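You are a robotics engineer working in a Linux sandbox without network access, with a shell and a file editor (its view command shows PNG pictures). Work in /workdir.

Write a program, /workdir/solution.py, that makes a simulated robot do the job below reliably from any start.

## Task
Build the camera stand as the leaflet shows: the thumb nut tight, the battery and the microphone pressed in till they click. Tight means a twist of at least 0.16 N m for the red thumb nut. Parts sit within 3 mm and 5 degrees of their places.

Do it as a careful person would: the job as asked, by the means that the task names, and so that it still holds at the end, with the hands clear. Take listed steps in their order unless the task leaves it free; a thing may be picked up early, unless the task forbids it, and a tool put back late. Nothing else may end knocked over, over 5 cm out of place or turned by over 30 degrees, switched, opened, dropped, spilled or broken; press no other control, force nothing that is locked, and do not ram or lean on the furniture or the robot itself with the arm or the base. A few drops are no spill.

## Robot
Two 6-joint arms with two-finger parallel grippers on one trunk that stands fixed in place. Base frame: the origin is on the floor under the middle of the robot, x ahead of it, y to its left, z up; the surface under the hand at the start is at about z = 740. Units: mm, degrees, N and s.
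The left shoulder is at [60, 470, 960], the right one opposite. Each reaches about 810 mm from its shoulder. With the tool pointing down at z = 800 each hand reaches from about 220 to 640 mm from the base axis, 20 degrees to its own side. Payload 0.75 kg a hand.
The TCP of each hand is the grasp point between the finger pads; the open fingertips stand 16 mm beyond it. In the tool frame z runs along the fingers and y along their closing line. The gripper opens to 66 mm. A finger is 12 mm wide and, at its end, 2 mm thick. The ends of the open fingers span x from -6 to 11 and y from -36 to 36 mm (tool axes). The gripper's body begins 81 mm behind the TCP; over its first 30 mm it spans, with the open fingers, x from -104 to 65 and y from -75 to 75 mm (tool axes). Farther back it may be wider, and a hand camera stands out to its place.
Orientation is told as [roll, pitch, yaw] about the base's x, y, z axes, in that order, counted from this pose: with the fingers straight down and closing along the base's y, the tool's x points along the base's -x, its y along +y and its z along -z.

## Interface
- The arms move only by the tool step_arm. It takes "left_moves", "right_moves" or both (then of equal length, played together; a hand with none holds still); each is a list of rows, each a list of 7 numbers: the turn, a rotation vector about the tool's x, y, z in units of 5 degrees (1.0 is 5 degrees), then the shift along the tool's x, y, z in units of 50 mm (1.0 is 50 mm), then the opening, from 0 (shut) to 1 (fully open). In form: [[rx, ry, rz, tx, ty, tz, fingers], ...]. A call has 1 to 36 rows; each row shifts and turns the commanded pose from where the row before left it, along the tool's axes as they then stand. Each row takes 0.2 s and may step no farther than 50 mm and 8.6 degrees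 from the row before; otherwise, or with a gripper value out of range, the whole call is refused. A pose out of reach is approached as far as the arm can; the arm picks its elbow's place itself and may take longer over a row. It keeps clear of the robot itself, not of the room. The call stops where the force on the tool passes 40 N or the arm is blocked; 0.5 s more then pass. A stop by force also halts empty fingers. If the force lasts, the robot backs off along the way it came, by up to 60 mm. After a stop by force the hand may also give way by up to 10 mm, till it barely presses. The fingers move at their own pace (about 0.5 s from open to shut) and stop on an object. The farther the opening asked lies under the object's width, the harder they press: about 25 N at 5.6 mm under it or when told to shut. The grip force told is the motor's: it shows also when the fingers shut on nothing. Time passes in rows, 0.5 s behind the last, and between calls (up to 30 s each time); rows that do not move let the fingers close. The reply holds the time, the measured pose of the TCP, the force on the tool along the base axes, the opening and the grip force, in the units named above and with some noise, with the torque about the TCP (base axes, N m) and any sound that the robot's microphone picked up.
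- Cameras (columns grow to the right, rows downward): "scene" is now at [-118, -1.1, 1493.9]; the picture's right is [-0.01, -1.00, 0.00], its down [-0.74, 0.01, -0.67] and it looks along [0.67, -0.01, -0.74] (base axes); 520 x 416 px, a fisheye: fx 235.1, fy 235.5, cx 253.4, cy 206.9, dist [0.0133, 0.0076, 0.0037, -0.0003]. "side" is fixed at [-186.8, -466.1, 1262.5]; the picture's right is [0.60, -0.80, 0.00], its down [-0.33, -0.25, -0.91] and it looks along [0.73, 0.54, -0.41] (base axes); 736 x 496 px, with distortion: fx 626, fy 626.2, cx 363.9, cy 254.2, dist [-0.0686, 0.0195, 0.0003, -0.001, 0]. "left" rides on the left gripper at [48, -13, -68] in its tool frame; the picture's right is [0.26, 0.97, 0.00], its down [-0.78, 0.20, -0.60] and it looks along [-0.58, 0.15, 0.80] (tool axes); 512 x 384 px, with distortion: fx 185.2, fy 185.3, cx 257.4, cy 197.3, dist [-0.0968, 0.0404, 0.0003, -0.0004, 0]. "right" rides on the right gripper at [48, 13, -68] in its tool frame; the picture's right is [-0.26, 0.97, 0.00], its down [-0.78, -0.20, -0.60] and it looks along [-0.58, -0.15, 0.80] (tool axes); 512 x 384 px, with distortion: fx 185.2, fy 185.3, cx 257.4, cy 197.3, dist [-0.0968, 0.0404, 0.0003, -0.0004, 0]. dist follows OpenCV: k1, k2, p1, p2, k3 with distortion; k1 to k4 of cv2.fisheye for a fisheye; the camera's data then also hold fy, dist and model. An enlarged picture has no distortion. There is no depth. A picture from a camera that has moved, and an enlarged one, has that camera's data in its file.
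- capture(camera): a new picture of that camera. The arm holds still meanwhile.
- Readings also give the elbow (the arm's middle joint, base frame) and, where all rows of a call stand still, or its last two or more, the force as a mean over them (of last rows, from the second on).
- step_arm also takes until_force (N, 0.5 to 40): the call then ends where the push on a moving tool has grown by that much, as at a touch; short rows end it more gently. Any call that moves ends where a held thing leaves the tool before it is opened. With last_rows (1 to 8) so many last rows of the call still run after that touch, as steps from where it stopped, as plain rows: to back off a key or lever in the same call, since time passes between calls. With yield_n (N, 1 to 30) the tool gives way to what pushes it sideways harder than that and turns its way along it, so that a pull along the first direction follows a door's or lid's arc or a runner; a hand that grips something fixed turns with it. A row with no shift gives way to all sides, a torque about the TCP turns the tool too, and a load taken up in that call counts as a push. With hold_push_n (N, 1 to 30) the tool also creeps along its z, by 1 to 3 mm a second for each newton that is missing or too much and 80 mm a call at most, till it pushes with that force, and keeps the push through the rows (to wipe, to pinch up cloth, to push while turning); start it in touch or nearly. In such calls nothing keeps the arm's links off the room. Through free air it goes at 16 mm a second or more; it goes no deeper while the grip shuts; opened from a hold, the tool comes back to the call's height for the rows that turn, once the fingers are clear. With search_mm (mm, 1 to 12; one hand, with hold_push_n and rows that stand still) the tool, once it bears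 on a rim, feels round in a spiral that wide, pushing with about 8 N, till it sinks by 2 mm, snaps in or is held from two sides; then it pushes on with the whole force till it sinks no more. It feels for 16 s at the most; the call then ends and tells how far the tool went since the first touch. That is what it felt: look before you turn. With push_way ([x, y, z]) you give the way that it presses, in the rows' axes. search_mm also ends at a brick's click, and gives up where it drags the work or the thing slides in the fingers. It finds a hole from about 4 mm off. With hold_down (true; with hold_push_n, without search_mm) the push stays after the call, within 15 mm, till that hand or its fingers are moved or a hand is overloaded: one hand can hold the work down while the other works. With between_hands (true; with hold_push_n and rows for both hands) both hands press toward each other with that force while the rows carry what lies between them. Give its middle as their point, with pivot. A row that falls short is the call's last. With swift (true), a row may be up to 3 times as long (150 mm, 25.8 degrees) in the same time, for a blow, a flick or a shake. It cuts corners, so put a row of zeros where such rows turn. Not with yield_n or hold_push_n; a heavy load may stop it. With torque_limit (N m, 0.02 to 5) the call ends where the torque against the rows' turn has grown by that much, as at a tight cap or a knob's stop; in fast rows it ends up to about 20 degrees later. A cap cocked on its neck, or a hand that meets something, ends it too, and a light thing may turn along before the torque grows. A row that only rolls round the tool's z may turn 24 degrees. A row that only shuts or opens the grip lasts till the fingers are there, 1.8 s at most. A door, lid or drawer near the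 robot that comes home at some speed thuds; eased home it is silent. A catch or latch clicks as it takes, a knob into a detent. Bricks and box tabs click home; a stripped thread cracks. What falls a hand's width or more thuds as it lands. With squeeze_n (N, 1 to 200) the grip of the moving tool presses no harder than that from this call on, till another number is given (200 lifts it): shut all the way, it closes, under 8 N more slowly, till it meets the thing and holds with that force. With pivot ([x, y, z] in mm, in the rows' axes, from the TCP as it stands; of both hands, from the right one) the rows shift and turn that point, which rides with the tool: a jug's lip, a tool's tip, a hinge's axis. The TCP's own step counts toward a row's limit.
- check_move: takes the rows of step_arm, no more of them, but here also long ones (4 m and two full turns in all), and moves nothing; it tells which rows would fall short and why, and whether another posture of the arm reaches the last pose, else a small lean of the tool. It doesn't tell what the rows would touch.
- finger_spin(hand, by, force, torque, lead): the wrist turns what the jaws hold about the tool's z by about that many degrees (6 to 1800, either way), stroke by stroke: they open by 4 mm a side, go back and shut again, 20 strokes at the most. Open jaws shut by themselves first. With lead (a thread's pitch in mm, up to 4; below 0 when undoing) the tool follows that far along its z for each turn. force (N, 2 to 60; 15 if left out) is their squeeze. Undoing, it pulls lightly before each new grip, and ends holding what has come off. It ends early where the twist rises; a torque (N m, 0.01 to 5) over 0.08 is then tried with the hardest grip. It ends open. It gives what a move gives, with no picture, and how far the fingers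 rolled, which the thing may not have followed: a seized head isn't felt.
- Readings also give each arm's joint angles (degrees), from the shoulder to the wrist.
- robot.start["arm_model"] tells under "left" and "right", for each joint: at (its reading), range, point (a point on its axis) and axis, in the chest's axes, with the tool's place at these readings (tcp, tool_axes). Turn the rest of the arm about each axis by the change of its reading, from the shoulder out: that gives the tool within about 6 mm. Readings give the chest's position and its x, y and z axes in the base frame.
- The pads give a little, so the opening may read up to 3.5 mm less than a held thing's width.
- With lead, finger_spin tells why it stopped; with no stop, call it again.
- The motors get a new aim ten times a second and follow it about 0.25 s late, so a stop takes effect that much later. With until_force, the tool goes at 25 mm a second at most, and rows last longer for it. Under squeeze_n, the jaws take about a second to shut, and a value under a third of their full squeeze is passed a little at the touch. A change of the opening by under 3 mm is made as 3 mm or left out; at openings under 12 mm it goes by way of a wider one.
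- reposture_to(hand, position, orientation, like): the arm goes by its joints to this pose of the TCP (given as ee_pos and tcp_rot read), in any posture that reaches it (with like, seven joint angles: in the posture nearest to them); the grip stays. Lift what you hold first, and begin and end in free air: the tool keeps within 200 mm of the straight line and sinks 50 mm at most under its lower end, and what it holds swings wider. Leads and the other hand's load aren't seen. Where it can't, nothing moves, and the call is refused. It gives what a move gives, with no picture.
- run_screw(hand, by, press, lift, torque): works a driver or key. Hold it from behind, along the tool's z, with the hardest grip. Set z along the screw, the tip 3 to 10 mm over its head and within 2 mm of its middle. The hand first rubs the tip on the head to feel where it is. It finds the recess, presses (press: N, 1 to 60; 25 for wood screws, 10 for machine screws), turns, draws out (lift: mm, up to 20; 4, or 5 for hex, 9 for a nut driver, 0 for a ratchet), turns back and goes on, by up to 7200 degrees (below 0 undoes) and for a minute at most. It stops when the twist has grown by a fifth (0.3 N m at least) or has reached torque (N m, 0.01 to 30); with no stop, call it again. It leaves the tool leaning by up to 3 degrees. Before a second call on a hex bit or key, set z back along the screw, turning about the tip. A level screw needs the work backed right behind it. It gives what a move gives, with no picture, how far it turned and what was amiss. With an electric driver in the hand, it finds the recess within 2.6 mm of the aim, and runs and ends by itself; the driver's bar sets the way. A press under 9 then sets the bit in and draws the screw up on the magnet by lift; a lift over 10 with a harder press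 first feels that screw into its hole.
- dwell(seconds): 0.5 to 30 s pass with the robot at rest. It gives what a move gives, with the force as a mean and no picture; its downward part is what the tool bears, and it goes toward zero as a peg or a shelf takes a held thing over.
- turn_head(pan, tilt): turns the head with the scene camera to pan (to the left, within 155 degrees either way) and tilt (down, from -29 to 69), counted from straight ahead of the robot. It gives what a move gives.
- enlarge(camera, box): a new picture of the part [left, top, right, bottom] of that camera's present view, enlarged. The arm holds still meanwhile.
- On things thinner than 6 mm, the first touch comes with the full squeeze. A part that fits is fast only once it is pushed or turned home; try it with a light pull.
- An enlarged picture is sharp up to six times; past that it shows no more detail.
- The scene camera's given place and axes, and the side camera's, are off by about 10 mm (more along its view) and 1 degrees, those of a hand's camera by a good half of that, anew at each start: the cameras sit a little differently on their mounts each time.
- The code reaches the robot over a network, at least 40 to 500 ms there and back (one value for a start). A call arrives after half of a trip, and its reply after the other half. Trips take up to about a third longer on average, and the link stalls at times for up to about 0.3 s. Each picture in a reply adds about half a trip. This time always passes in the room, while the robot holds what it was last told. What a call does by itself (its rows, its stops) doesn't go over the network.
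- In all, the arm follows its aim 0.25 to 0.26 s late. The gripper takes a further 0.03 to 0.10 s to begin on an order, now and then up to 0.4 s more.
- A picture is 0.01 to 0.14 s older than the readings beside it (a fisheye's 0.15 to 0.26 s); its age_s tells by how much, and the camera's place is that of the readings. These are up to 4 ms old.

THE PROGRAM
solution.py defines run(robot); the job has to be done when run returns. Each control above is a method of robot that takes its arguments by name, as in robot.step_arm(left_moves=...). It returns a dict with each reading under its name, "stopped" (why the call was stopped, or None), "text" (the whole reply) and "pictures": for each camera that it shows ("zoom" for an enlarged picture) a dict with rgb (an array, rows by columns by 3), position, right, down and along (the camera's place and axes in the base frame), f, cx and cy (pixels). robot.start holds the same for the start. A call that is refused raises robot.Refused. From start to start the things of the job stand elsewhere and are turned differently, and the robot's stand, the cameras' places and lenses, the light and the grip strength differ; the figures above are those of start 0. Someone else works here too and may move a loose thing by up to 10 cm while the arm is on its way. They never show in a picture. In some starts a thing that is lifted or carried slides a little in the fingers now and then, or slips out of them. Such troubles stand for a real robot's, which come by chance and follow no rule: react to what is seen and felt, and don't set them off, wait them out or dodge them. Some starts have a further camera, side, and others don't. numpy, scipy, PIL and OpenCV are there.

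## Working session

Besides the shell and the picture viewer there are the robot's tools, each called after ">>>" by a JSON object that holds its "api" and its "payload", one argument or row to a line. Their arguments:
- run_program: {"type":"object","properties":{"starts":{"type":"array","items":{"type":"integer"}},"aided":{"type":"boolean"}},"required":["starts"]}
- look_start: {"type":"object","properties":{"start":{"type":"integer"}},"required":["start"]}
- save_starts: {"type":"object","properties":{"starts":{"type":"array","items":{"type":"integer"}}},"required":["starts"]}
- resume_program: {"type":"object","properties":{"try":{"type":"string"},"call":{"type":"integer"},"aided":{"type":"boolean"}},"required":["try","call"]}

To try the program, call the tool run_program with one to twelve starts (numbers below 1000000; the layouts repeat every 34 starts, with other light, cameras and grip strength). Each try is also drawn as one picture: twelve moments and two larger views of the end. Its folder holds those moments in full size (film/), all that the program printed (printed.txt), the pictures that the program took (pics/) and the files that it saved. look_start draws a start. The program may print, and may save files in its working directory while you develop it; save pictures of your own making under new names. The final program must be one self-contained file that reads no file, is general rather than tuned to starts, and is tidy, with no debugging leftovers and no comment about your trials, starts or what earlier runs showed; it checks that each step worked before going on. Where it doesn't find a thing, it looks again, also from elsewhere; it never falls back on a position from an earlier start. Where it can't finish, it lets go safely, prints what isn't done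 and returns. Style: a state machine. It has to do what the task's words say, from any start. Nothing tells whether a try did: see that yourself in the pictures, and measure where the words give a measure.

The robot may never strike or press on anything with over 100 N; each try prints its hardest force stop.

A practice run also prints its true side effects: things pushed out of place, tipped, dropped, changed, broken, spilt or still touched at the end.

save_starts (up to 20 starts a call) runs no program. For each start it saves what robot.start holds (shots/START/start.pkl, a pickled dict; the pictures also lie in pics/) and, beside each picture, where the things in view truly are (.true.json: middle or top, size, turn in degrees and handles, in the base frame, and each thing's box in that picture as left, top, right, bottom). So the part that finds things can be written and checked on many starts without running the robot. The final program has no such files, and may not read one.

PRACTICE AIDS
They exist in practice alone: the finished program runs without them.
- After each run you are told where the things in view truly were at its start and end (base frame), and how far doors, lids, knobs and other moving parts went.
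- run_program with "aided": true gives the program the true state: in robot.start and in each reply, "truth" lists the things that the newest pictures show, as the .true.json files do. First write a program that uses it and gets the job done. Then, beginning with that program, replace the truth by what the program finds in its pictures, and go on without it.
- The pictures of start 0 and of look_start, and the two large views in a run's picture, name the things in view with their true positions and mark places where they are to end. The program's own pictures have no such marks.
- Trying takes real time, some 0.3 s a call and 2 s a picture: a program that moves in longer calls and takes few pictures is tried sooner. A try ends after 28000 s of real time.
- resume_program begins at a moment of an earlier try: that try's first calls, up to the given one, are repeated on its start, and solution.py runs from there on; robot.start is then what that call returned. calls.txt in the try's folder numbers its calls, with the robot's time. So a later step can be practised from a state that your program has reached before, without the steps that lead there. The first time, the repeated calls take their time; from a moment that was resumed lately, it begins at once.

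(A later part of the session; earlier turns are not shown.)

```bash
cd /workdir && cat src/40_vision.py src/50_find.py
```

```text
# ---------------------------------------------------------------- fitting meshes to pictures

def lookup(image, u, v):
    """Interpolated values of an image at arrays of columns and rows."""
    shape = np.shape(u)
    u, v = (np.asarray(a, np.float32).reshape(-1, shape[-1]) for a in (u, v))
    values = cv2.remap(image, u, v, cv2.INTER_LINEAR, borderMode=cv2.BORDER_REPLICATE)
    return values.reshape(shape + image.shape[2:])


def ramp(x, zero, one):
    return np.clip((x - zero) / (one - zero), 0, 1)


def colour_maps(rgb):
    """How well each pixel agrees with each of the kit's colours, after a white balance on the table."""
    image = cv2.GaussianBlur(rgb.astype(np.float32), (0, 0), 0.8)
    pale = image.min(2)
    white = np.median(image[pale >= np.percentile(pale, 85)], 0)
    white = np.clip(white / white.mean(), 0.88, 1.12) * max(white.mean(), 130)
    hue, saturation, value = cv2.split(cv2.cvtColor((image / white).astype(np.float32), cv2.COLOR_RGB2HSV))
    saturation = saturation * value / (value + 0.08)

    def tint(middle, half, least):
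        off = np.abs((hue - middle + 180) % 360 - 180)
        return ramp(off, half + 6, half) * ramp(saturation, 0.6 * least, least)

    plain = ramp(saturation, 0.34, 0.22)
    black = ramp(saturation, 0.45, 0.3) * ramp(value, 0.6, 0.3)
    green, blue = tint(135, 30, 0.22), tint(195, 10, 0.4)
    steel = np.maximum(plain * ramp(value, 0.15, 0.45), 0.5 * np.maximum(black, green))
    return np.array([tint(42, 9, 0.3), green, black, plain * ramp(value, 0.8, 0.92), tint(0, 8, 0.5), tint(26, 8, 0.45),
                     blue, steel, (1 - blue) * (1 - green) * ramp(value, 0.95, 0.7), tint(228, 16, 0.4)], np.float32)


def camera_pose(picture):
    U, _, V = np.linalg.svd(np.c_[picture["right"], picture["down"], picture["along"]])
    return frame(U @ V, picture["position"])


class View:
    """An undistorted picture, with the best known pose of its camera."""

    def __init__(self, picture, pose, nodes=()):
        self.rgb = picture["rgb"]
        self.f, self.centre = picture["f"], np.array([picture["cx"], picture["cy"]]) - 0.5
        self.size = np.array(self.rgb.shape[1::-1])
        self.pose, self.nodes = pose, nodes
        self.hidden = np.zeros(self.rgb.shape[:2], np.uint8)
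        tone = cv2.GaussianBlur(np.sqrt(self.rgb.astype(np.float32) + 12) * 16, (0, 0), 0.9)
        self.dx = cv2.Sobel(tone, cv2.CV_32F, 1, 0, scale=0.125)
        self.dy = cv2.Sobel(tone, cv2.CV_32F, 0, 1, scale=0.125)
        self.grain = max(1.2, 2.5 * float(np.median(np.linalg.norm(self.dx, axis=2))))
        self.maps = {}

    def colours(self):
        return colour_maps(self.rgb)

    def pixels(self, local):
        return local[..., :2] / np.maximum(local[..., 2:], 1.0) * self.f + self.centre

    def project(self, points):
        return self.pixels(apply(inv(self.pose), points))

    def rays(self, uv):
        """Directions, in the camera's axes, through these pixels."""
        xy = (np.asarray(uv, float) - self.centre) / self.f
        return np.concatenate([xy, np.ones(xy.shape[:-1] + (1,))], -1)

    def on_plane(self, uv, z):
        rays = self.rays(uv) @ self.pose[:3, :3].T
        return self.pose[:3, 3] + rays * (z - self.pose[2, 3]) / np.minimum(rays[..., 2:], -1e-3)

    def shows(self, uv, margin=3):
        inside = np.all((uv > margin) & (uv < self.size - 1 - margin), -1)
        ij = np.clip(uv + 0.5, 0, self.size - 1).astype(int)
        return inside & (self.hidden[ij[..., 1], ij[..., 0]] == 0)

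    def values(self, maps, layers, uv, elsewhere=0.0):
        """Values of a stack of maps at these pixels."""
        u, v = (np.clip(uv[..., k] + 0.5, 0, self.size[k] - 1).astype(int) for k in range(2))
        return np.where(self.shows(uv, 0), maps[layers, v, u], elsewhere)

    def unblocked(self, points, bodies):
        """Which of these points no body hides."""
        to_camera = inv(self.pose)
        local = apply(to_camera, points)
        depth = cast(local, [(b.mesh, to_camera @ b.pose) for b in bodies])[0]
        return (depth > 1 - 0.5 / np.maximum(local[:, 2], 1)) & (local[:, 2] > 25)

    def cover(self, mesh, pose, margin):
        """Masks out what a roughly known thing near the camera hides."""
        quads = apply(inv(self.pose) @ pose, mesh.quads)
        mask = np.zeros_like(self.hidden)
        for quad in quads[quads[:, :, 2].min(1) > 1]:
            cv2.fillConvexPoly(mask, np.clip(self.pixels(quad), -20000, 20000).astype(np.int32), 1)
        self.hidden |= cv2.dilate(mask, np.ones((2 * int(margin) + 1,) * 2, np.uint8))

    def looking_for(self, part, bodies):
        """A copy that is blind to the edges of these bodies, and to cloth that may lie over the part."""
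        known = np.zeros_like(self.hidden)
        for body in bodies:
            outline = Outline(self, body, bodies, np.zeros(3), 5000)
            run = 2 * outline.normal[:, ::-1] * [1, -1]
            strokes = np.round(np.stack([outline.uv - run, outline.uv + run], 1)).astype(np.int32)
            cv2.polylines(known, list(strokes), False, 1, 2)
        view = copy.copy(self)
        view.colours, view.maps = self.colours, {}
        view.dx, view.dy = (np.where(known[..., None], 0, d).astype(np.float32) for d in (self.dx, self.dy))
        cloth = self.colours[[colour for colour in (ORANGE, NAVY) if colour != part.colour]].max(0) > 0.6
        cloth = cv2.morphologyEx(cloth.astype(np.uint8), cv2.MORPH_CLOSE, np.ones((7, 7), np.uint8))
        count, labels, stats, _ = cv2.connectedComponentsWithStats(cv2.morphologyEx(cloth, cv2.MORPH_OPEN, np.ones((7, 7))))
        view.hidden = self.hidden | ((stats[:, cv2.CC_STAT_AREA] > 4000) & (np.arange(count) > 0))[labels]
        return view

    def strength(self, across, along):
        g = np.maximum(np.linalg.norm(across, axis=-1) - np.linalg.norm(along, axis=-1), 0)
        return g * g / (g * g + (2 * self.grain) ** 2), g

    def edge_maps(self, reach):
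        """For eight directions, how strong an edge lies within about reach pixels."""
        if reach not in self.maps:
            if reach == 0:
                turns = [(np.float32(np.cos(a)), np.float32(np.sin(a))) for a in np.arange(8) * np.pi / 8]
                maps = [self.strength(c * self.dx + s * self.dy, 1.5 * (c * self.dy - s * self.dx))[0]
                        * (cv2.dilate(self.hidden, np.ones((3, 3), np.uint8)) == 0) for c, s in turns]
            else:
                kernel = cv2.getStructuringElement(cv2.MORPH_ELLIPSE, (reach | 1,) * 2)
                maps = [cv2.GaussianBlur(cv2.dilate(cv2.GaussianBlur(m, (0, 0), 1.0), kernel), (0, 0), 0.6 * reach)
                        for m in self.edge_maps(0)]
            self.maps[reach] = np.array(maps, np.float32)
        return self.maps[reach]


class Body:
    """A mesh at a pose. In a fit it moves with the sum of the twists that nodes names."""

    def __init__(self, mesh, pose, nodes=(), fitted=True):
        self.mesh, self.pose, self.nodes, self.fitted = mesh, pose, nodes, fitted


class Outline:
    """Points on the edges of one body that one view shows, and how they move with a twist."""

    def __init__(self, view, body, others, centre, count, whole=False):
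        mesh, to_camera = body.mesh, inv(view.pose)
        T = to_camera @ body.pose
        facing = np.sum(apply(T, mesh.quads[:, 0]) * (mesh.normals @ T[:3, :3].T), 1) < 0
        first, second = facing[mesh.sides].T
        edges = np.flatnonzero((first != second) | (mesh.sharp & first))
        ends = apply(T, mesh.ends[edges])
        steps = np.ceil(np.linalg.norm(ends[:, 1] - ends[:, 0], axis=1) / 0.7).astype(int)
        which = np.repeat(np.arange(len(edges)), steps)
        t = (np.arange(len(which)) - np.repeat(np.cumsum(steps) - steps, steps) + 0.5) / steps[which]
        run = (ends[:, 1] - ends[:, 0])[which]
        points = ends[which, 0] + t[:, None] * run
        uv = view.pixels(points)
        tangent = view.pixels(points + run / steps[which, None]) - uv
        usable = (view.shows(uv) | whole) & (points[:, 2] > 25)
        length = np.cumsum(np.linalg.norm(tangent, axis=1) * usable)
        spacing = max(3.0, length[-1] / count) if len(length) else 3.0
        keep = np.flatnonzero(np.diff(np.floor(length / spacing), prepend=0) > 0)
        keep = keep[view.unblocked(apply(view.pose, points[keep]), others)]
        self.view, self.body, self.spacing = view, body, spacing
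        self.edge, self.t, self.uv = edges[which[keep]], t[keep], uv[keep]
        self.normal = unit(tangent[keep][:, ::-1] * [1, -1])
        points = points[keep]
        self.turn = np.round(np.arctan2(self.normal[:, 1], self.normal[:, 0]) * 8 / np.pi).astype(int) % 8
        self.points = apply(view.pose, points)
        flow = np.zeros((len(keep), 2, 3))
        flow[:, 0, 0] = flow[:, 1, 1] = 1
        flow[:, :, 2] = -points[:, :2] / points[:, 2:]
        flow = (flow * view.f / points[:, 2, None, None]) @ to_camera[:3, :3]
        self.flow = np.concatenate([flow, np.radians(np.cross((self.points - centre)[:, None], flow))], 2)

    def peaks(self, reach):
        """Offsets along the normals at which the picture has edges, and their strengths."""
        view, n = self.view, self.normal
        offsets = np.arange(-reach - 1, reach + 2)
        uv = self.uv[:, None] + offsets[:, None] * n[:, None]
        dx = dy = 0
        for side in (-1.5, 0, 1.5):
            at = uv + side * (n[:, ::-1] * [1, -1])[:, None]
            dx = dx + lookup(view.dx, at[..., 0], at[..., 1]) / 3
            dy = dy + lookup(view.dy, at[..., 0], at[..., 1]) / 3
        nx, ny = n[:, 0, None, None], n[:, 1, None, None]
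        strength, g = view.strength(nx * dx + ny * dy, nx * dy - ny * dx)
        before, middle, after = g[:, :-2], g[:, 1:-1], g[:, 2:]
        top = (middle > before) & (middle >= after) & view.shows(uv[:, 1:-1], 1)
        fraction = 0.5 * (before - after) / np.minimum(before - 2 * middle + after, -1e-6)
        strength = strength[:, 1:-1] * top * (middle / (middle + 15)) ** 0.3
        best = np.argsort(-strength, 1)[:, :6]
        return (np.take_along_axis(offsets[1:-1] + fraction * top, best, 1), np.take_along_axis(strength, best, 1))


class Fit:
    """Moves bodies and cameras, within a prior, until the meshes' edges lie on the pictures' edges."""

    def __init__(self, views, bodies, priors, centre, count=350):
        self.views, self.bodies, self.centre, self.count = views, bodies, np.array(centre, float), count
        self.slots = {name: slice(6 * i, 6 * i + 6) for i, name in enumerate(priors)}
        self.prior = np.zeros((6 * len(priors),) * 2)
        for name, covariance in priors.items():
            self.prior[self.slots[name], self.slots[name]] = covariance + np.eye(6) * 1e-8
        self.things = views + bodies
        self.start = [thing.pose for thing in self.things]
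        self.x, self.covariance = np.zeros(len(self.prior)), self.prior
        self.support = {}

    def mixer(self, nodes):
        M = np.zeros((6, len(self.x)))
        for name in nodes:
            if name in self.slots:
                M[:, self.slots[name]] += np.eye(6)
        return M

    def motion(self, name):
        return twist(self.x[self.slots[name]], self.centre)

    def set(self, x):
        self.x = x
        for thing, pose in zip(self.things, self.start):
            for name in reversed(thing.nodes):
                if name in self.slots:
                    pose = self.motion(name) @ pose
            thing.pose = pose

    def outlines(self, count, moving=None):
        found = []
        for view in self.views:
            for body in self.bodies:
                M = self.mixer(body.nodes) - self.mixer(view.nodes)
                if body.fitted and (M if moving is None else M[:, self.slots[moving]]).any():
                    outline = Outline(view, body, self.bodies, self.centre, count)
                    if len(outline.uv) > 3:
                        outline.flow = outline.flow @ M
                        found.append(outline)
        return found

    def search(self, name, tries=1500):
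        """Coarse-to-fine random search of one twist's prior; gives a few distinct best guesses."""
        outlines, slot = self.outlines(self.count // 3, name), self.slots[name]
        if not outlines:
            return [self.x]
        rng = np.random.default_rng(0)
        root = np.linalg.cholesky(self.prior[slot, slot])
        flows = [(o.flow[:, :, slot] @ root).astype(np.float32) for o in outlines]
        blur = max(np.sqrt(np.mean(np.sum(flow ** 2, (1, 2)))) for flow in flows)
        start = np.linalg.solve(root, self.x[slot])
        z, scale = start[None], 1.2
        while True:
            reach = int(np.clip(2 ** np.round(np.log2(blur * scale / 3)), 1, 16))
            noise = scale * rng.standard_normal((tries, 6))
            noise[:len(z)] = 0
            z = z[np.arange(tries) % len(z)] + noise
            moves = (z - start).astype(np.float32)
            score = -0.5 * np.sum(z * z, 1) * (0.6 if reach < 3 else 0.15)
            for o, flow in zip(outlines, flows):
                u, v = (np.clip(o.uv[:, k] + 0.5 + moves @ flow[:, k].T, 0, o.view.size[k] - 1).astype(int)
                        for k in range(2))
                score += o.view.edge_maps(reach)[o.turn, v, u].sum(1) * min(o.spacing, 12) / 8
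            z = z[np.argsort(-score)]
            if blur * scale < 2.5:
                break
            z, scale = z[:40], scale * 0.6
        across = np.concatenate([np.einsum("nk,nkp->np", o.normal, flow) for o, flow in zip(outlines, flows)])
        best = [z[0]]
        for guess in z[1:300]:
            if len(best) < 3 and min(np.sqrt(np.mean((across @ (guess - b)) ** 2)) for b in best) > 2.5:
                best.append(guess)
        guesses = np.tile(self.x, (len(best), 1))
        guesses[:, slot] = np.array(best) @ root.T
        return guesses

    def refine(self, widths):
        """Matches edges within ever narrower widths (pixels); gives a score of the result."""
        outlines = self.outlines(self.count)
        self.support = {}
        if not outlines:
            return 0.0
        J = np.concatenate([np.einsum("nk,nkp->np", o.normal, o.flow) for o in outlines])
        offset, strength = (np.concatenate(a) for a in zip(*[o.peaks(int(2.5 * widths[0]) + 2) for o in outlines]))
        worth = np.concatenate([np.full(len(o.uv), min(o.spacing, 12) / 12) for o in outlines])
        stiffness, step = np.linalg.inv(self.prior), np.zeros(len(self.x))
        for width in np.repeat(widths, 3):
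            miss = offset - (J @ step)[:, None]
            match = strength * np.exp(-0.5 * (miss / width) ** 2)
            weight = match / (match.sum(1, keepdims=True) + 0.12) * worth[:, None] / max(width, 1.0) ** 2
            H = J.T @ (J * weight.sum(1)[:, None]) + stiffness
            step = step + np.linalg.solve(H, J.T @ np.sum(weight * miss, 1) - stiffness @ (self.x + step))
        self.set(self.x + step)
        self.covariance = np.linalg.inv(H)
        hits = np.minimum(1.5 * np.max(strength * np.exp(-0.5 * (miss / 1.2) ** 2), 1), 1)
        for o, part in zip(outlines, np.split(hits, np.cumsum([len(o.uv) for o in outlines]))):
            self.support[o.view, o.body] = (part.sum() * o.spacing, len(part) * o.spacing)
        return float(np.sum(hits * worth)) - 0.5 * self.x @ stiffness @ self.x

    def solve(self, *searched):
        """Searches for the named twists one after the other, and refines all together."""
        for name in searched:
            results = []
            for guess in self.search(name):
                self.set(guess)
                results.append((self.refine((3.0, 2.0, 1.4)), self.x))
            self.set(max(results, key=lambda result: result[0])[1])
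        self.refine((2.0, 1.4, 1.0))
        self.refine((1.2, 0.8))
        return self

    def found(self, name):
        """A twist that was fitted, and its covariance."""
        return self.x[self.slots[name]], self.covariance[self.slots[name], self.slots[name]]

    def matched(self, body=None, view=None):
        """The share of a body's visible edges that lie on an edge, and their length in pixels."""
        found = [s for (v, b), s in self.support.items() if body in (None, b) and view in (None, v)]
        hit, length = np.sum(found, 0) if found else (0.0, 0.0)
        return hit / max(length, 1.0), hit


# ---------------------------------------------------------------- finding things

BOARD = Body(board_mesh(), np.eye(4))
TABLE = 740.0
ZONE = (-240, 280, -540, 540)


def find_board(view):
    """Moves a view from the base frame into the board's frame; tells whether it shows the board."""
    green = cv2.morphologyEx((view.colours[GREEN] > 0.5).astype(np.uint8), cv2.MORPH_OPEN, np.ones((2, 2), np.uint8))
    joined = cv2.morphologyEx(green, cv2.MORPH_CLOSE, np.ones((9, 9), np.uint8))
    count, labels, stats, _ = cv2.connectedComponentsWithStats(joined)
    if count < 2:
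        return False
    rows, columns = np.nonzero(labels == 1 + np.argmax(stats[1:, cv2.CC_STAT_AREA]))
    points = view.on_plane(np.c_[columns, rows], TABLE + MAT)[:, :2].astype(np.float32)
    (x, y), (a, b), yaw = cv2.minAreaRect(points)
    yaw = (yaw + (90 if a > b else 0) + 90) % 180 - 90
    view.pose = inv(frame(rot_z(yaw), (x, y, TABLE))) @ view.pose
    view.nodes = ("scene",)
    fit = Fit([view], [BOARD], {"scene": spread(15, 1.5)}, np.zeros(3), count=700).solve("scene")
    return fit.matched()[0] > 0.4


def likelihood(part, pose):
    """Less than 1 for a pose that the part would hardly keep, or that reaches into the board's fittings."""
    points = apply(pose, part.skin)
    inside = np.mean(points[:, 2] < ground(points) - 2)
    lean = np.abs(angle_between(pose[2, :3], UP) - np.degrees(np.arccos(part.ups[:part.steady, 2]))).min()
    return ramp(inside, 0.5, 0.2) * (1 - 0.15 * ramp(lean, 12, 40) - 0.3 * ramp(lean, 60, 75) * part.round)


def rough_guesses(part, view, zone):
    """Slides the part's resting poses over the table; gives (score, pose) where they suit the picture."""
    step = 4.0 + part.radius / 30
    spots = np.stack(np.meshgrid(np.arange(*zone[:2], step), np.arange(*zone[2:], step), [0.0]), -1).reshape(-1, 3)
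    spots = spots[(spots[:, 0] < 175) | (np.abs(spots[:, 1]) > 260) | (spots[:, 0] < 205) & (np.abs(spots[:, 1]) > 140)]
    spots[:, 2] = floor(spots)
    to_camera = inv(view.pose)
    local = apply(to_camera, spots + min(part.anchor[2], 15) * UP)
    uv = view.pixels(local)
    scale = view.f / np.median(local[view.shows(uv), 2]) if view.shows(uv).any() else 1.0
    if part.colour == STEEL:
        lure = cv2.blur(view.edge_maps(0).max(0), (int(scale * min(part.radius, 70) * 2) + 1,) * 2) * 6
    else:
        lure = cv2.blur(view.colours[part.colour], (int(scale * 24) + 1,) * 2)
    if part.colour == ORANGE:
        lure *= ramp(cv2.blur(view.colours[ORANGE], (int(scale * 110) + 1,) * 2), 0.6, 0.35)
    keep = (view.values(lure[None], 0, uv) > 0.2) & (local[:, 2] > 60)
    spots, local = spots[keep], local[keep]
    cells = np.unique(np.round(local[:, :2] / local[:, 2:] / 0.4), axis=0, return_inverse=True)[1].ravel()
    found = []
    for cell in np.unique(cells):
        here = spots[cells == cell]
        middle = here.mean(0)
        middle[2] = floor(middle)
        moves = ((here - middle) @ to_camera[:3, :3].T).astype(np.float32)[:, None]
        reach = int(np.clip(2 ** np.round(np.log2(view.f / apply(to_camera, middle)[2] * step * 0.8)), 2, 16))
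        edges = view.edge_maps(reach) - 0.5 * view.edge_maps(reach).mean(0)
        for up in part.ups:
            for yaw in part.yaws(up, 360 / np.ceil(part.radius * 0.7)):
                body = Body(part.mesh, part.lying(up, yaw, *middle[:2]))
                outline = Outline(view, body, [body], middle, 60, whole=True)
                dabs = apply(body.pose, part.dabs)
                seen = np.flatnonzero(view.unblocked(dabs, [body]))[::2]
                if len(outline.points) < 10 or len(seen) < 5:
                    continue
                at = view.pixels(apply(to_camera, dabs[seen]).astype(np.float32) + moves)
                colour = view.values(view.colours, part.dab_colours[seen], at, 0.3).mean(1)
                good = np.flatnonzero(colour >= 0.6 * colour.max())
                at = view.pixels(apply(to_camera, outline.points).astype(np.float32) + moves[good])
                score = (view.values(edges, outline.turn, at, 0.1).mean(1) + 0.1) * colour[good]
                for _ in range(3):
                    best = np.argmax(score)
                    pose = shift(*(here[good[best]] - middle)) @ body.pose
                    found.append((score[best] * likelihood(part, pose), pose))
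                    score[np.linalg.norm(here[good] - here[good[best]], axis=1) < 30] = 0
    return found


def colour_match(part, pose, views, others):
    """How well the colours agree where the part shows, and the largest share of it that one view shows."""
    body, dabs = Body(part.mesh, pose), apply(pose, part.dabs)
    values, colours, halo, share = [np.zeros(0)], [np.zeros(0, int)], [0.0], 0.0
    for view in views:
        uv = view.project(dabs)
        facing = view.unblocked(dabs, [body])
        seen = facing & view.shows(uv) & view.unblocked(dabs, others)
        values.append(view.values(view.colours, part.dab_colours[seen], uv[seen]))
        colours.append(part.dab_colours[seen])
        share = max(share, seen.sum() / max(facing.sum(), 1))
        if part.colour in (RED, ORANGE, BLUE):
            rim = cv2.convexHull(uv.astype(np.float32))[:, 0]
            halo.append(view.values(view.colours, part.colour, rim + 0.4 * (rim - rim.mean(0))).mean())
    values, colours = np.concatenate(values), np.concatenate(colours)
    if not len(values):
        return 0.0, 0.0
    return np.average(values, weights=np.bincount(colours)[colours] ** -0.5) * (1 - max(halo)), share


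def set_down(part, pose, eye):
    """Slides a pose along the line of sight till the part rests on the table or the board."""
    ray = part.middle(pose) - eye
    for _ in range(2):
        points = apply(pose, part.skin)
        pose = shift(*(ray / ray[2] * np.quantile(floor(points) - points[:, 2], 0.995))) @ pose
    return pose


def label_up(part, pose, views, others):
    """Turns the battery's pose about its long axis so that its z points out of the printed side."""
    patch = np.array(list(itertools.product(np.linspace(-17, 17, 40), np.linspace(-5, 5, 12), [26.2])))
    poses = [pose @ twist(np.array([0, 0, 0, 90.0 * k, 0, 0]), part.anchor) for k in range(4)]
    ink = np.zeros(4)
    for k, turned in enumerate(poses):
        points, contrasts = apply(turned, patch), []
        for view in views:
            uv = view.project(points)
            red, green, blue = lookup(view.rgb, *uv.T).astype(float).T
            seen = view.shows(uv) & view.unblocked(points, others) & (red > green) & (red > blue)
            if seen.mean() > 0.6 and angle_between(turned[:3, 2], view.pose[:3, 3] - points[0]) < 65:
                contrasts.append(1 - np.percentile(red[seen], 8) / np.percentile(red[seen], 70))
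        ink[k] = (np.mean(contrasts) if contrasts else 0.14) + 0.03 * turned[2, 2]
    return poses[np.argmax(ink)]


def weigh(part, pose, views, others, doubt):
    """Fits the part near pose; gives how well it then suits the pictures (0 to 1), and its pose."""
    views = [view for view in views if view.shows(view.project(apply(pose, part.dabs))).mean() > 0.2]
    body = Body(part.mesh, pose, ("part",))
    fit = Fit(views, [body] + others, {"part": doubt}, part.middle(pose), count=160).solve("part")
    colour, share = colour_match(part, body.pose, views, others)
    return fit.matched(body)[0] * colour * min(1.0, share / 0.5), body.pose


def find(part, views, others, zone=ZONE, barred=()):
    """Looks for a part anywhere in a zone; gives how well the best guess suits the pictures, and its pose."""
    guesses = sorted((g for view in views for g in rough_guesses(part, view, zone)), key=lambda g: -g[0])
    tried, results = [], [(0.0, None)]
    for score, pose in guesses:
        near = [p for p in tried if np.linalg.norm(part.middle(p) - part.middle(pose)) < 20]
        if len(tried) == 12 or score < 0.45 * guesses[0][0]:
            break
        if len(near) > 5 or any(gap(p, part.nearest_twin(pose, p))[1] < 25 for p in near) \
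                or any(np.linalg.norm(part.middle(pose) - spot) < 25 for spot in barred):
            continue
        tried.append(pose)
        score, pose = weigh(part, pose, views, others, spread((4, 4, 3), min(10.0, 400 / part.radius)))
        if views[0].nodes == ("scene",):
            pose = set_down(part, pose, views[0].pose[:3, 3])
        results.append((score * likelihood(part, pose), pose))
    score, pose = max(results, key=lambda result: result[0])
    if pose is not None and part.name == "battery":
        pose = label_up(part, pose, views, others)
    return score, pose
```

```bash
cd /workdir && cat src/70_plan.py
```

```text
# ---------------------------------------------------------------- the gripper, and what is in its way

PINCH = np.array([3.5, 0.0, 8.0])
FINGERTIP = 16.0
# The rail, the motor, the bracket and the camera: x, y and z ranges in the tool's frame.
HOUSING = np.array([[-26, 30, -75, 75, -105, -78], [-34, 22, -22, 22, -160, -105], [-106, -34, -23, 23, -142, -100],
                    [28, 68, -26, 26, -92, -60]], float)
# Room that is kept round the fingertips, the fingers, the housing and the arm's links.
ROOM = np.array([2.0, 6.0, 13.0, 48.0])
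CELL, CORNER, CELLS = 2.0, np.array([-320.0, -700.0]), np.array([380, 700])


def finger_section(z, width):
    """The corners of a finger's cross-section at height z of the tool's frame."""
    back = FINGERTIP - max(z, -45)
    x0, x1, y0, y1 = -1.4 - 0.36 * back, 8.5 + 0.31 * back, 0.07 * back, 1.6 + 0.38 * back
    return rect((x1 - x0) / 2, (y1 - y0) / 2, z, (x0 + x1) / 2, (width + y0 + y1) / 2)


def fingers_mesh(width):
    mesh = Mesh()
    for side in (1, -1):
        mesh.loft(BLACK, *[(finger_section(z, width) * [1, side, 1])[::side] for z in (-80, -45, -15, FINGERTIP)])
    return mesh


def fingertips_mesh(width):
    """The exact outline of the fingers' ends, by which a hand camera finds its place on the tool."""
    mesh = Mesh()
    root = np.array([[16.1, 16.5, -20], [-15, 14, -20], [-13.5, 3.26, -20], [18.3, 2.1, -20]])
    for side in (1, -1):
        sections = root + [0, width / 2, 0], finger_section(FINGERTIP, width)
        mesh.loft(BLACK, *[(section * [1, side, 1])[::side] for section in sections])
    keep = mesh.ends[:, :, 2].max(1) > 0
    mesh.ends, mesh.sides, mesh.sharp = mesh.ends[keep], mesh.sides[keep], np.zeros(keep.sum(), bool)
    return mesh


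def gripper_mesh(width):
    mesh = fingers_mesh(width).lathe(BLACK, (40, -260), (40, -160), n=8)
    for box in HOUSING:
        mesh.box(BLACK, *box)
    return mesh


@functools.lru_cache(None)
def gripper_points(width):
    """Points on the gripper, each with the number of the room that it needs."""
    points, rooms = [], []
    for z in (16, 11, 6, 0, -7, -15, -25, -35, -45, -62):
        section = finger_section(z, width)
        section = np.r_[section, (section[[0, 2]] + section[[1, 3]]) / 2]
        points += [section, section * [1, -1, 1]]
        rooms += [0 if z > -30 else 1] * 12
    for box in HOUSING:
        ticks = [np.linspace(a, b, int((b - a) / 26) + 2) for a, b in box.reshape(3, 2)]
        grid = np.array(list(itertools.product(ticks[0], ticks[1], box[4:])))
        points.append(grid)
        rooms += [2] * len(grid)
    points.append(np.array([[0, 0, -165], [0, 0, -200.0]]))
    return np.concatenate(points), np.array(rooms + [3, 3])


def fouls(points, width):
    """Whether any of these points of the tool's frame is in the way of jaws that close to this width."""
    x, y, z = points.T
    back = FINGERTIP - z
    hit = (back > -2) & (x > -2.5 - 0.36 * back) & (x < 9.5 + 0.31 * back) \
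        & (np.abs(y) > width / 2 + 2 + 0.07 * back) & (np.abs(y) < width / 2 + 14 + 0.38 * back)
    for box in HOUSING:
        hit |= np.all((points > box[::2] - 12) & (points < box[1::2] + 12), 1)
    return hit.any()


class Relief:
    """The heights of all that stands on the table, widened by each of the rooms."""

    def __init__(self, parts):
        grid = CORNER + CELL * np.moveaxis(np.indices(CELLS), 0, -1)
        top = ground(grid).astype(np.float32)
        self.floor = floor(grid)
        x, y = grid[..., 0], np.abs(grid[..., 1])
        leaflet = np.clip((x - 190) * 3, 0, 280) * (y < 270)
        top = np.maximum(top, leaflet.astype(np.float32))
        for part in parts:
            points = apply(part.pose, np.r_[part.skin, part.corners])
            np.maximum.at(top, self.cells(points), points[:, 2])
        discs = [cv2.getStructuringElement(cv2.MORPH_ELLIPSE, (2 * int(room / CELL) + 1,) * 2) for room in ROOM]
        self.tops = np.array([cv2.dilate(top, disc) for disc in discs])

    @staticmethod
    def cells(points):
        ij = np.clip((points[..., :2] - CORNER) / CELL + 0.5, 0, CELLS - 1).astype(int)
        return ij[..., 0], ij[..., 1]

    def clearance(self, poses, points, rooms):
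        """For each pose, by how much these points clear what is under them."""
        placed = points.astype(np.float32) @ np.swapaxes(poses[:, :3, :3], 1, 2).astype(np.float32) \
            + poses[:, None, :3, 3].astype(np.float32)
        return (placed[..., 2] - self.tops[(rooms,) + self.cells(placed)] - 0.7 * ROOM[rooms]).min(1)

    def arm_clearance(self, arm, q, width, load=None):
        """The same for an arm at these joint positions, with the points of what it holds."""
        elbow, wrist, _ = arm.linkage.links(q)
        poses = arm.calibration.pose(q)
        points, rooms = gripper_points(round(width))
        if load is not None:
            points, rooms = np.r_[points, load], np.r_[rooms, np.ones(len(load), int)]
        forearm = apply(arm.calibration.base, wrist[:, None] + np.linspace(0, 1, 7)[:, None] * (elbow - wrist)[:, None])
        return np.minimum(self.clearance(poses, points, rooms),
                          (forearm[..., 2] - self.tops[(3,) + self.cells(forearm)] - ROOM[3]).min(1))

    def route(self, arm, goal, width, load=None):
        """A path of joint positions to the goal that keeps clear of everything."""
        def raised(q, by):
            return np.maximum(q - by * np.array([0, 1, 0.25, 0, 0, 0]), JOINT_RANGE[0] - 5)

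        def drawn_in(q, by):
            return np.r_[q[0], min(q[1], 25) - by, max(q[2], 80), q[3:]]

        options = [[goal]] + [[raised(arm.q, a), raised(goal, b), goal] for a in (0, 7, 14, 25) for b in (0, 7, 14, 25)]
        options += [[raised(arm.q, a), drawn_in(arm.q, a), drawn_in(goal, a), raised(goal, a), goal] for a in (10, 25)]
        wanted = min(30, self.arm_clearance(arm, np.array([arm.q, goal]), width, load).min() - 2)
        best = (-np.inf, None, None)
        for corners in options:
            corners = [arm.q] + corners
            path = np.concatenate([np.linspace(a, b, int(np.abs(b - a).max() / 1.5) + 2)[1:]
                                   for a, b in zip(corners, corners[1:])])
            from_ends = np.minimum(np.abs(path - arm.q).max(1), np.abs(path - goal).max(1))
            clearance = self.arm_clearance(arm, path, width, load)
            short = np.minimum(wanted + 2.5 * from_ends, 40) - clearance
            score = -max(short.max(), 0) - 0.05 * len(path)
            if score > best[0]:
                best = (score, path, clearance.min())
        if best[2] < min(wanted, 0) - 3:
            raise Setback(f"no free way for the {arm.name} arm")
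        return best[1]


# ---------------------------------------------------------------- choosing grasps

BACK_OFF = 65.0
REGRASP_COST = 4.0


def discomfort(q):
    """Grows as the joints near their limits or a singular posture; infinite beyond them."""
    margin = np.minimum(q - JOINT_RANGE[0], JOINT_RANGE[1] - q) / [10, 8, 25, 60, 25, 25]
    return np.where(margin.min(-1) < 0, np.inf, np.sum(np.maximum(1 - margin, 0) ** 2, -1))


class Grasps:
    """The ways to hold a part: poses[k, i] is the tool's pose in the part's frame, for its twin i."""

    def __init__(self, part):
        poses, self.widths, self.costs, self.points = [], [], [], []
        skin = np.r_[part.skin, part.corners]
        for rank, (point, axis, width) in enumerate(part.pinches):
            for y, angle in itertools.product((axis, -axis), np.arange(0, 360, 7.5)):
                z = exp_rot(angle * y) @ (-UP if abs(y[2]) < 0.5 else np.eye(3)[0])
                G = frame(np.c_[np.cross(y, z), y, z], point) @ shift(*-PINCH)
                known = poses and np.abs(np.array(poses) - G).max((2, 3)).min() < 1e-3
                if not known and not fouls(apply(inv(G), skin), width):
                    poses.append(part.twins @ G)
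                    self.widths.append(width)
                    self.costs.append(0.3 * rank + (width > 50))
        self.poses, self.widths, self.costs = np.array(poses), np.array(self.widths), np.array(self.costs)

    def rate(self, arm, pose, relief, rise, play, steepest):
        """The cost of each grasp on the part at a pose, where the jaws have this play; and its best twin."""
        tools = (pose @ self.poses).reshape(-1, 4, 4)
        kinds = np.repeat(np.arange(len(self.poses)), self.poses.shape[1])
        tilt = np.degrees(np.arccos(np.clip(-tools[:, 2, 2], -1, 1)))
        cost = np.where(tilt < steepest, (tilt / 45) ** 2 + 0.3 * (tools[:, 2, 0] > 0.1), np.inf)
        for moved in (lambda T: T, lambda T: shift(z=rise) @ T, lambda T: T @ shift(z=-BACK_OFF)):
            live = np.flatnonzero(np.isfinite(cost))
            cost[live] += discomfort(arm.calibration.joints(moved(tools[live]), exact=False)) / 2
        for width in np.unique(self.widths):
            live = np.flatnonzero(np.isfinite(cost) & (self.widths[kinds] == width))
            if len(live):
                clear = np.inf
                for opening, back in ((width + play, 0), (width, 0), (width + play, 15), (width + play, 40)):
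                    points, rooms = gripper_points(round(min(opening, FULL_OPENING)))
                    clear = np.minimum(clear, relief.clearance(tools[live] @ shift(z=-back), points, rooms))
                cost[live] += np.where(clear < 0, np.inf, 0.5 * np.exp(-np.maximum(clear, 0) / 2))
        cost = cost.reshape(self.poses.shape[:2])
        return cost.min(1) + self.costs / 2, cost.argmin(1)


class Move:
    """One pick and place: the arm, its grasp and the jaws' width on the part, and where the part goes."""

    def __init__(self, arm, kind, grasp, width, target, final):
        self.arm, self.kind, self.grasp, self.width, self.target, self.final = arm, kind, grasp, width, target, final


def free_spots(part, arms, relief):
    """A few roomy places on the mat, within easy reach of one arm or of both."""
    spots = np.array(list(itertools.product(np.arange(-120.0, 121, 10), np.arange(-360.0, 361, 10))))
    taken = ((relief.tops[0] != MAT) | (relief.floor != MAT)).astype(np.uint8)
    room = CELL * cv2.distanceTransform(1 - taken, cv2.DIST_L2, 5)[relief.cells(spots)]
    tall = (relief.tops[0] > FOOT + 1).astype(np.uint8)
    elbow_room = CELL * cv2.distanceTransform(1 - tall, cv2.DIST_L2, 5)[relief.cells(spots)]
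    merit = np.minimum(elbow_room, 70) + np.minimum(room, part.radius + 15) - 1e4 * (room < 0.75 * part.radius + 6)
    far = np.array([np.linalg.norm(spots - apply(arm.calibration.base, arm.linkage.shoulder)[:2], axis=1) for arm in arms])
    chosen = []
    for strain, count in ((np.abs(far[0] - 430), 2), (np.abs(far[1] - 430), 2), (far.max(0) - 560, 3)):
        score = merit - 0.4 * np.maximum(strain, 0)
        for _ in range(count):
            if score.max() > -5e3:
                chosen.append(spots[np.argmax(score)])
                score[np.linalg.norm(spots - chosen[-1], axis=1) < 45] = -np.inf
    return chosen


def plan_move(part, grasps, seat, arms, relief, penalties):
    """The first pick and place on the cheapest way of the part to its seat, by way of the mat if need be."""
    def rate(pose, rise, play, steepest):
        rated = [grasps.rate(arm, pose, relief, rise, play, steepest) for arm in arms]
        return np.array([cost for cost, _ in rated]), np.array([twin for _, twin in rated])

    start, start_twins = rate(part.pose, part.rise, 20, 75)
    start = start + penalties
    places = [seat]
    rated = [rate(seat, part.travel + 25, 10, 100)]
    to_go = np.zeros(1)
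    if (start + rated[0][0]).min() > REGRASP_COST + 1:
        places += [part.lying(up, yaw, *spot) for spot in free_spots(part, arms, relief)
                   for up in part.ups[:part.steady] for yaw in part.yaws(up, 30)]
        rated += [rate(pose, 40, 20, 60) for pose in places[1:]]
        to_go = np.r_[0, np.full(len(places) - 1, np.inf)]
    costs = np.array([cost for cost, _ in rated])
    for _ in range(3):
        onward = (costs + to_go[:, None, None]).min(0)
        to_go[1:] = (costs[1:] + onward).min((1, 2)) + REGRASP_COST
    total = start + costs + to_go[:, None, None]
    place, hand, kind = np.unravel_index(np.argmin(total), total.shape)
    if not np.isfinite(total.min()):
        raise Setback(f"no hand can bring the {part.name} to its place")
    grasp, at_target = (grasps.poses[kind, twins[hand, kind]] for twins in (start_twins, rated[place][1]))
    return Move(arms[hand], kind, grasp, grasps.widths[kind], places[place] @ at_target @ inv(grasp), place == 0)
```

```bash
cd /workdir && cat src/80_job.py
```

```text
# ---------------------------------------------------------------- the job

PARKED = np.array([-45.0, -26, 115, 0, 88, 0])
TRIES = 10
CERTAIN = 0.42
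EASIEST_FIRST = "column", "ring light", "arm", "camera", "battery", "thumb nut", "microphone", "counterweight"


class Job:
    """The state machine. Each state is a method that does one step and names the next."""

    def __init__(self, robot):
        self.rig = Rig(robot)
        self.arms = self.rig.arms
        self.kit = {part.name: part for part in make_kit()}
        self.grasps = {name: Grasps(part) for name, part in self.kit.items()}
        self.penalties = {name: np.zeros((2, len(grasps.poses))) for name, grasps in self.grasps.items()}
        self.tries = dict.fromkeys(self.kit, 0)
        self.part = self.move = self.grip = None

    def run(self):
        state = self.start
        while state:
            try:
                state = state()
            except Setback as setback:
                print(f"Setback: {setback}.")
                state = self.recover

    # ------------------------------------------------------------ what is where

    def seat(self, part):
        return (self.kit[part.base].pose if part.base else np.eye(4)) @ part.seat

    def placed(self, *but):
        return [part for part in self.kit.values() if part.pose is not None and part not in but]

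    def relief(self, *but):
        return Relief(self.placed(*but))

    def bodies(self, *but):
        """The board and the parts; those that the stand is made of so far move together in a fit."""
        bodies = {part: Body(part.mesh, part.pose, ("stand",) * (part.seated and part.name != "battery"), part.seated)
                  for part in self.placed(*but)}
        return {None: BOARD, **bodies}

    def scenery(self, *but):
        return [Body(body.mesh, body.pose, fitted=False) for body in self.bodies(*but).values()]

    def hand_views(self, arm, points):
        """The whole picture of a hand's camera and one of these points enlarged, without the fingers."""
        views = [self.rig.hand_view(arm), self.rig.hand_view(arm, apply(inv(arm.pose), points))]
        for view in views:
            view.cover(fingers_mesh(arm.width), np.eye(4), view.f / 70)
            view.pose = arm.pose @ view.pose
        return views

    def locate(self, arm, views, bodies, centre, priors=None, searched=()):
        """Fits the bodies to the views, and corrects the arm's calibration by what is fixed among them."""
        H, doubt = arm.calibration.forecast(arm.q, centre)
        priors = {"hand": doubt, "stand": spread(0.7, 0.5), "scene": spread(0.5, 0.1), **(priors or {})}
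        fit = Fit(views, list(bodies.values()), priors, centre).solve("hand", *searched)
        for part, body in bodies.items():
            if part is not None and part.seated:
                part.pose = body.pose
        if fit.matched(BOARD)[0] > 0.3 or fit.matched()[0] > 0.4:
            arm.calibration.learn(H, doubt, *fit.found("hand"))
        return fit

    def look_at_held(self, scene):
        """Measures how the part sits in the jaws, and where the hand is relative to the stand."""
        arm, part = self.move.arm, self.part
        pose = arm.pose @ self.grip
        points = apply(pose, part.corners)
        focus = np.r_[points, cube(pose[:3, 3] - 10 * UP, 22)]
        views = self.hand_views(arm, focus)
        if scene:
            views.append(self.rig.scene_view(np.r_[focus, cube(pose[:3, 3], 45)]))
            views[-1].cover(gripper_mesh(arm.width), arm.pose, views[-1].f / 300)
        bodies = self.bodies(part)
        held = bodies[part] = Body(part.mesh, pose, ("hand", "grip"))
        priors = {"grip": carried(spread((3, 0.7, 3), (1.5, 5, 1.5)), arm.pose @ shift(*PINCH), pose[:3, 3])}
        if part.base:
            bodies[self.kit[part.base]].nodes += ("base",)
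            priors["base"] = spread(0.4, 0.5)
        fit = self.locate(arm, views, bodies, pose[:3, 3], priors, ("grip",))
        if fit.matched(held)[0] < 0.25:
            raise Setback(f"the {part.name} is not seen in the jaws")
        self.grip = inv(arm.pose) @ held.pose

    # ------------------------------------------------------------ ways of moving

    def travel(self, arm, goal, relief):
        """Takes an arm, with what it holds, to these joint positions."""
        load = None if self.grip is None else apply(self.grip, np.r_[self.part.dabs, self.part.corners[::3]])
        arm.regain_aim()
        arm.follow(relief.route(arm, goal, arm.width, load))

    def park(self, arm):
        if not arm.parked:
            self.travel(arm, PARKED, self.relief())
            arm.ease()
            arm.parked = True

    def check_hold(self):
        if not self.move.width - 5 < self.move.arm.width < self.move.width + 2.5:
            raise Setback(f"the jaws do not hold the {self.part.name}")

    def let_go(self, arm, play=10.0):
        """Opens the jaws and draws them back."""
        arm.grip(arm.width + play)
        self.grip = None
        arm.line(arm.pose @ shift(z=-BACK_OFF))

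    def height(self, target):
        """How far the held part is above a pose."""
        return (inv(target) @ self.move.arm.pose @ self.grip)[2, 3]

    def tool_for(self, target, height):
        return target @ shift(z=height) @ inv(self.grip)

    def lower(self, target, to):
        """Lowers the held part along the target's axis till it is this high, or till it is held up."""
        arm = self.move.arm
        height = self.height(target)
        while height > to and self.height(target) - height < 3.0:
            height = max(height - 1.5, to)
            q = arm.joints(self.tool_for(target, height))
            arm.command(q + arm.lead(q, arm.way_to(q, 0.1)))
        return self.height(target)

    def push(self, target, force):
        """Presses the held part toward the target, and rocks it a little."""
        arm = self.move.arm
        q = arm.joints(self.tool_for(target, self.height(target) - 1))
        aim = q + arm.lead(q, arm.way_to(q, 0.1)) \
            + arm.strain(-force * UP, self.grip[:3, 3])
        arm.command([aim] * 3)
        return self.height(target)

    # ------------------------------------------------------------ states

    def start(self):
        """Clears the head camera's view and finds the board."""
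        for arm in self.arms:
            arm.regain_aim()
            arm.follow(np.linspace(arm.q, PARKED, 30), speed=35)
            arm.parked = True
        self.rig.face_table()
        for half in (160, 200, 130):
            picture = self.rig.enlarged("scene", np.array([[260 - half, 208], [260 + half, 208]]))
            view = View(picture, camera_pose(picture))
            if find_board(view):
                self.rig.base = view.pose @ inv(camera_pose(picture))
                self.table_views(spread(4, 0.4))
                for arm in self.arms:
                    arm.calibration.base = self.rig.base
                self.kit["column"].pose = shift(*COLUMN_HOLDER, MAT)
                return self.calibrate
        print("Not done: the board was not found.")
        return None

    def table_views(self, doubt):
        """Three enlarged views that cover the table; they also correct the head camera's pose."""
        views = [self.rig.scene_view(cube((10, y, 15), (250, 190, 15))) for y in (330, 0, -330)]
        fit = Fit(views, list(self.bodies().values()), {"scene": doubt}, np.zeros(3), count=600).solve("scene")
        self.rig.base = fit.motion("scene") @ self.rig.base
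        return views

    def calibrate(self):
        """Each hand looks at its fingertips and at the board from a few poses."""
        relief = self.relief()
        for arm in self.arms:
            arm.opening = 44.0
            shoulder = apply(self.rig.base, arm.linkage.shoulder)
            looks, tips = [], []
            for x, y, tilt, roll in ((-60, 230, 10, 0), (-50, 130, 30, 50), (-40, 130, 30, -50)):
                spot = np.array([x, -y * arm.side, 170.0])
                way = np.degrees(np.arctan2(*(spot - shoulder)[1::-1]))
                R = rot_z(way) @ rot_y(-tilt) @ np.diag([-1.0, 1, -1]) @ rot_z(roll)
                self.travel(arm, np.clip(arm.joints(frame(R, spot)), *JOINT_RANGE), relief)
                arm.ease()
                looks.append((arm.q, self.rig.hand_view(arm)))
                tips.append(self.rig.hand_view(arm, cube((3, 0, 2), (20, 45, 20))))
            fit = Fit(tips, [Body(fingertips_mesh(arm.width), np.eye(4))], {"hand": spread(4.5, 0.4)},
                      arm.camera[:3, 3]).solve("hand").solve("hand")
            arm.mount_error = fit.motion("hand")
            for q, view in looks:
                view.pose = arm.mount_error @ view.pose
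                view.cover(fingers_mesh(arm.width), np.eye(4), 3)
                view.pose = arm.calibration.pose(q) @ view.pose
                H, doubt = arm.calibration.forecast(q, view.pose[:3, 3])
                fit = Fit([view], [BOARD], {"hand": doubt}, view.pose[:3, 3], count=700).solve("hand").solve("hand")
                if fit.matched()[0] > 0.35:
                    arm.calibration.learn(H, doubt, *fit.found("hand"))
                arm.calibration.moved(60)
            self.park(arm)
        return self.survey

    def survey(self):
        """With both hands out of the way, checks what is built and finds what is not."""
        for arm in self.arms:
            self.park(arm)
        views = self.table_views(spread(0.5, 0.1))
        for part in (self.kit[name] for name in EASIEST_FIRST):
            if part.seated:
                continue
            others = self.scenery(part)
            seen = [view.looking_for(part, others) for view in views]
            if part.pose is not None:
                if weigh(part, part.pose, seen, others, spread(2, 3))[0] > CERTAIN - 0.05 \
                        or colour_match(part, part.pose, seen, others)[1] < 0.5:
                    continue
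            score, pose = find(part, seen, others)
            part.pose = pose if score > CERTAIN else None
        self.part = next((part for part in self.kit.values() if not part.seated), None)
        return self.plan if self.part else self.finish

    def plan(self):
        part = self.part
        self.tries[part.name] += 1
        if self.tries[part.name] > TRIES or part.pose is None:
            return self.finish
        self.move = plan_move(part, self.grasps[part.name], self.seat(part), self.arms, self.relief(part),
                              self.penalties[part.name])
        return self.reach

    def reach(self):
        """Goes to just before the part, and looks at it from close by."""
        arm, part = self.move.arm, self.part
        arm.opening = min(self.move.width + 20, FULL_OPENING)
        self.travel(arm, arm.joints(part.pose @ self.move.grasp @ shift(z=-BACK_OFF)), self.relief())
        arm.ease()
        for back, doubt in ((25, spread(5, 6)), (0, spread(1.5, 2))):
            views = self.hand_views(arm, cube(part.middle(), min(part.radius, 70) + 10))
            self.locate(arm, views, self.bodies(part), part.middle())
            others = self.scenery(part)
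            score, pose = weigh(part, part.pose, [view.looking_for(part, others) for view in views], others, doubt)
            if score < 0.3:
                part.pose = None
                arm.line(arm.pose @ shift(z=-40))
                raise Setback(f"the {part.name} is not where it was")
            part.pose = part.nearest_twin(pose, part.pose)
            arm.move(part.pose @ self.move.grasp @ shift(z=-back), within=0.8)
        return self.grasp

    def grasp(self):
        arm, part = self.move.arm, self.part
        arm.grip(0)
        self.grip, part.pose = inv(self.move.grasp), None
        self.check_hold()
        arm.line(shift(z=part.rise) @ arm.pose)
        self.check_hold()
        return self.carry

    def carry(self):
        arm, part = self.move.arm, self.part
        above = part.travel + 25 if self.move.final else 40
        self.travel(arm, arm.joints(self.tool_for(self.move.target, above)), self.relief())
        arm.ease()
        self.check_hold()
        self.look_at_held(self.move.final)
        return self.fit if self.move.final else self.lay

    def lay(self):
        """Sets the part down on the mat, to take it anew."""
        arm, target = self.move.arm, self.move.target
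        arm.move(shift(z=5) @ target @ inv(self.grip), within=1.0)
        arm.line(shift(z=-2) @ target @ inv(self.grip), speed=3)
        self.let_go(arm, 20)
        self.part.pose = target
        return self.survey

    def fit(self):
        """Lines the part up over its seat and lowers it in."""
        arm, part = self.move.arm, self.part
        for _ in range(5):
            for _ in range(3):
                target = part.nearest_twin(self.seat(part), self.move.target)
                arm.move(self.tool_for(target, part.travel + 4), within=0.4)
                self.look_at_held(True)
                target = part.nearest_twin(self.seat(part), self.move.target)
                distance, angle = gap(target @ shift(z=part.travel + 4), arm.pose @ self.grip)
                if distance < 1.2 and angle < 1.5:
                    break
            arm.settle(self.tool_for(target, part.travel + 3), within=0.4)
            if self.lower(target, -4) < part.travel - 2.5:
                return self.fasten
        raise Setback(f"the {part.name} does not go in")

    def fasten(self):
        arm, part = self.move.arm, self.part
        target = part.nearest_twin(self.seat(part), self.move.target)
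        for force in (3, 6, 10, 15, 20, 25) if part.fastening == "click" else (3, 6):
            self.push(target, force)
        arm.ease()
        self.look_at_held(True)
        part.pose, part.seated = arm.pose @ self.grip, True
        self.let_go(arm)
        return self.survey

    def recover(self):
        if self.grip is not None:
            self.let_go(self.move.arm)
        return self.survey

    def finish(self):
        for part in self.kit.values():
            if not part.seated:
                print(f"Not done: the {part.name} is not in its place.")
        return None


def run(robot):
    Job(robot).run()
```

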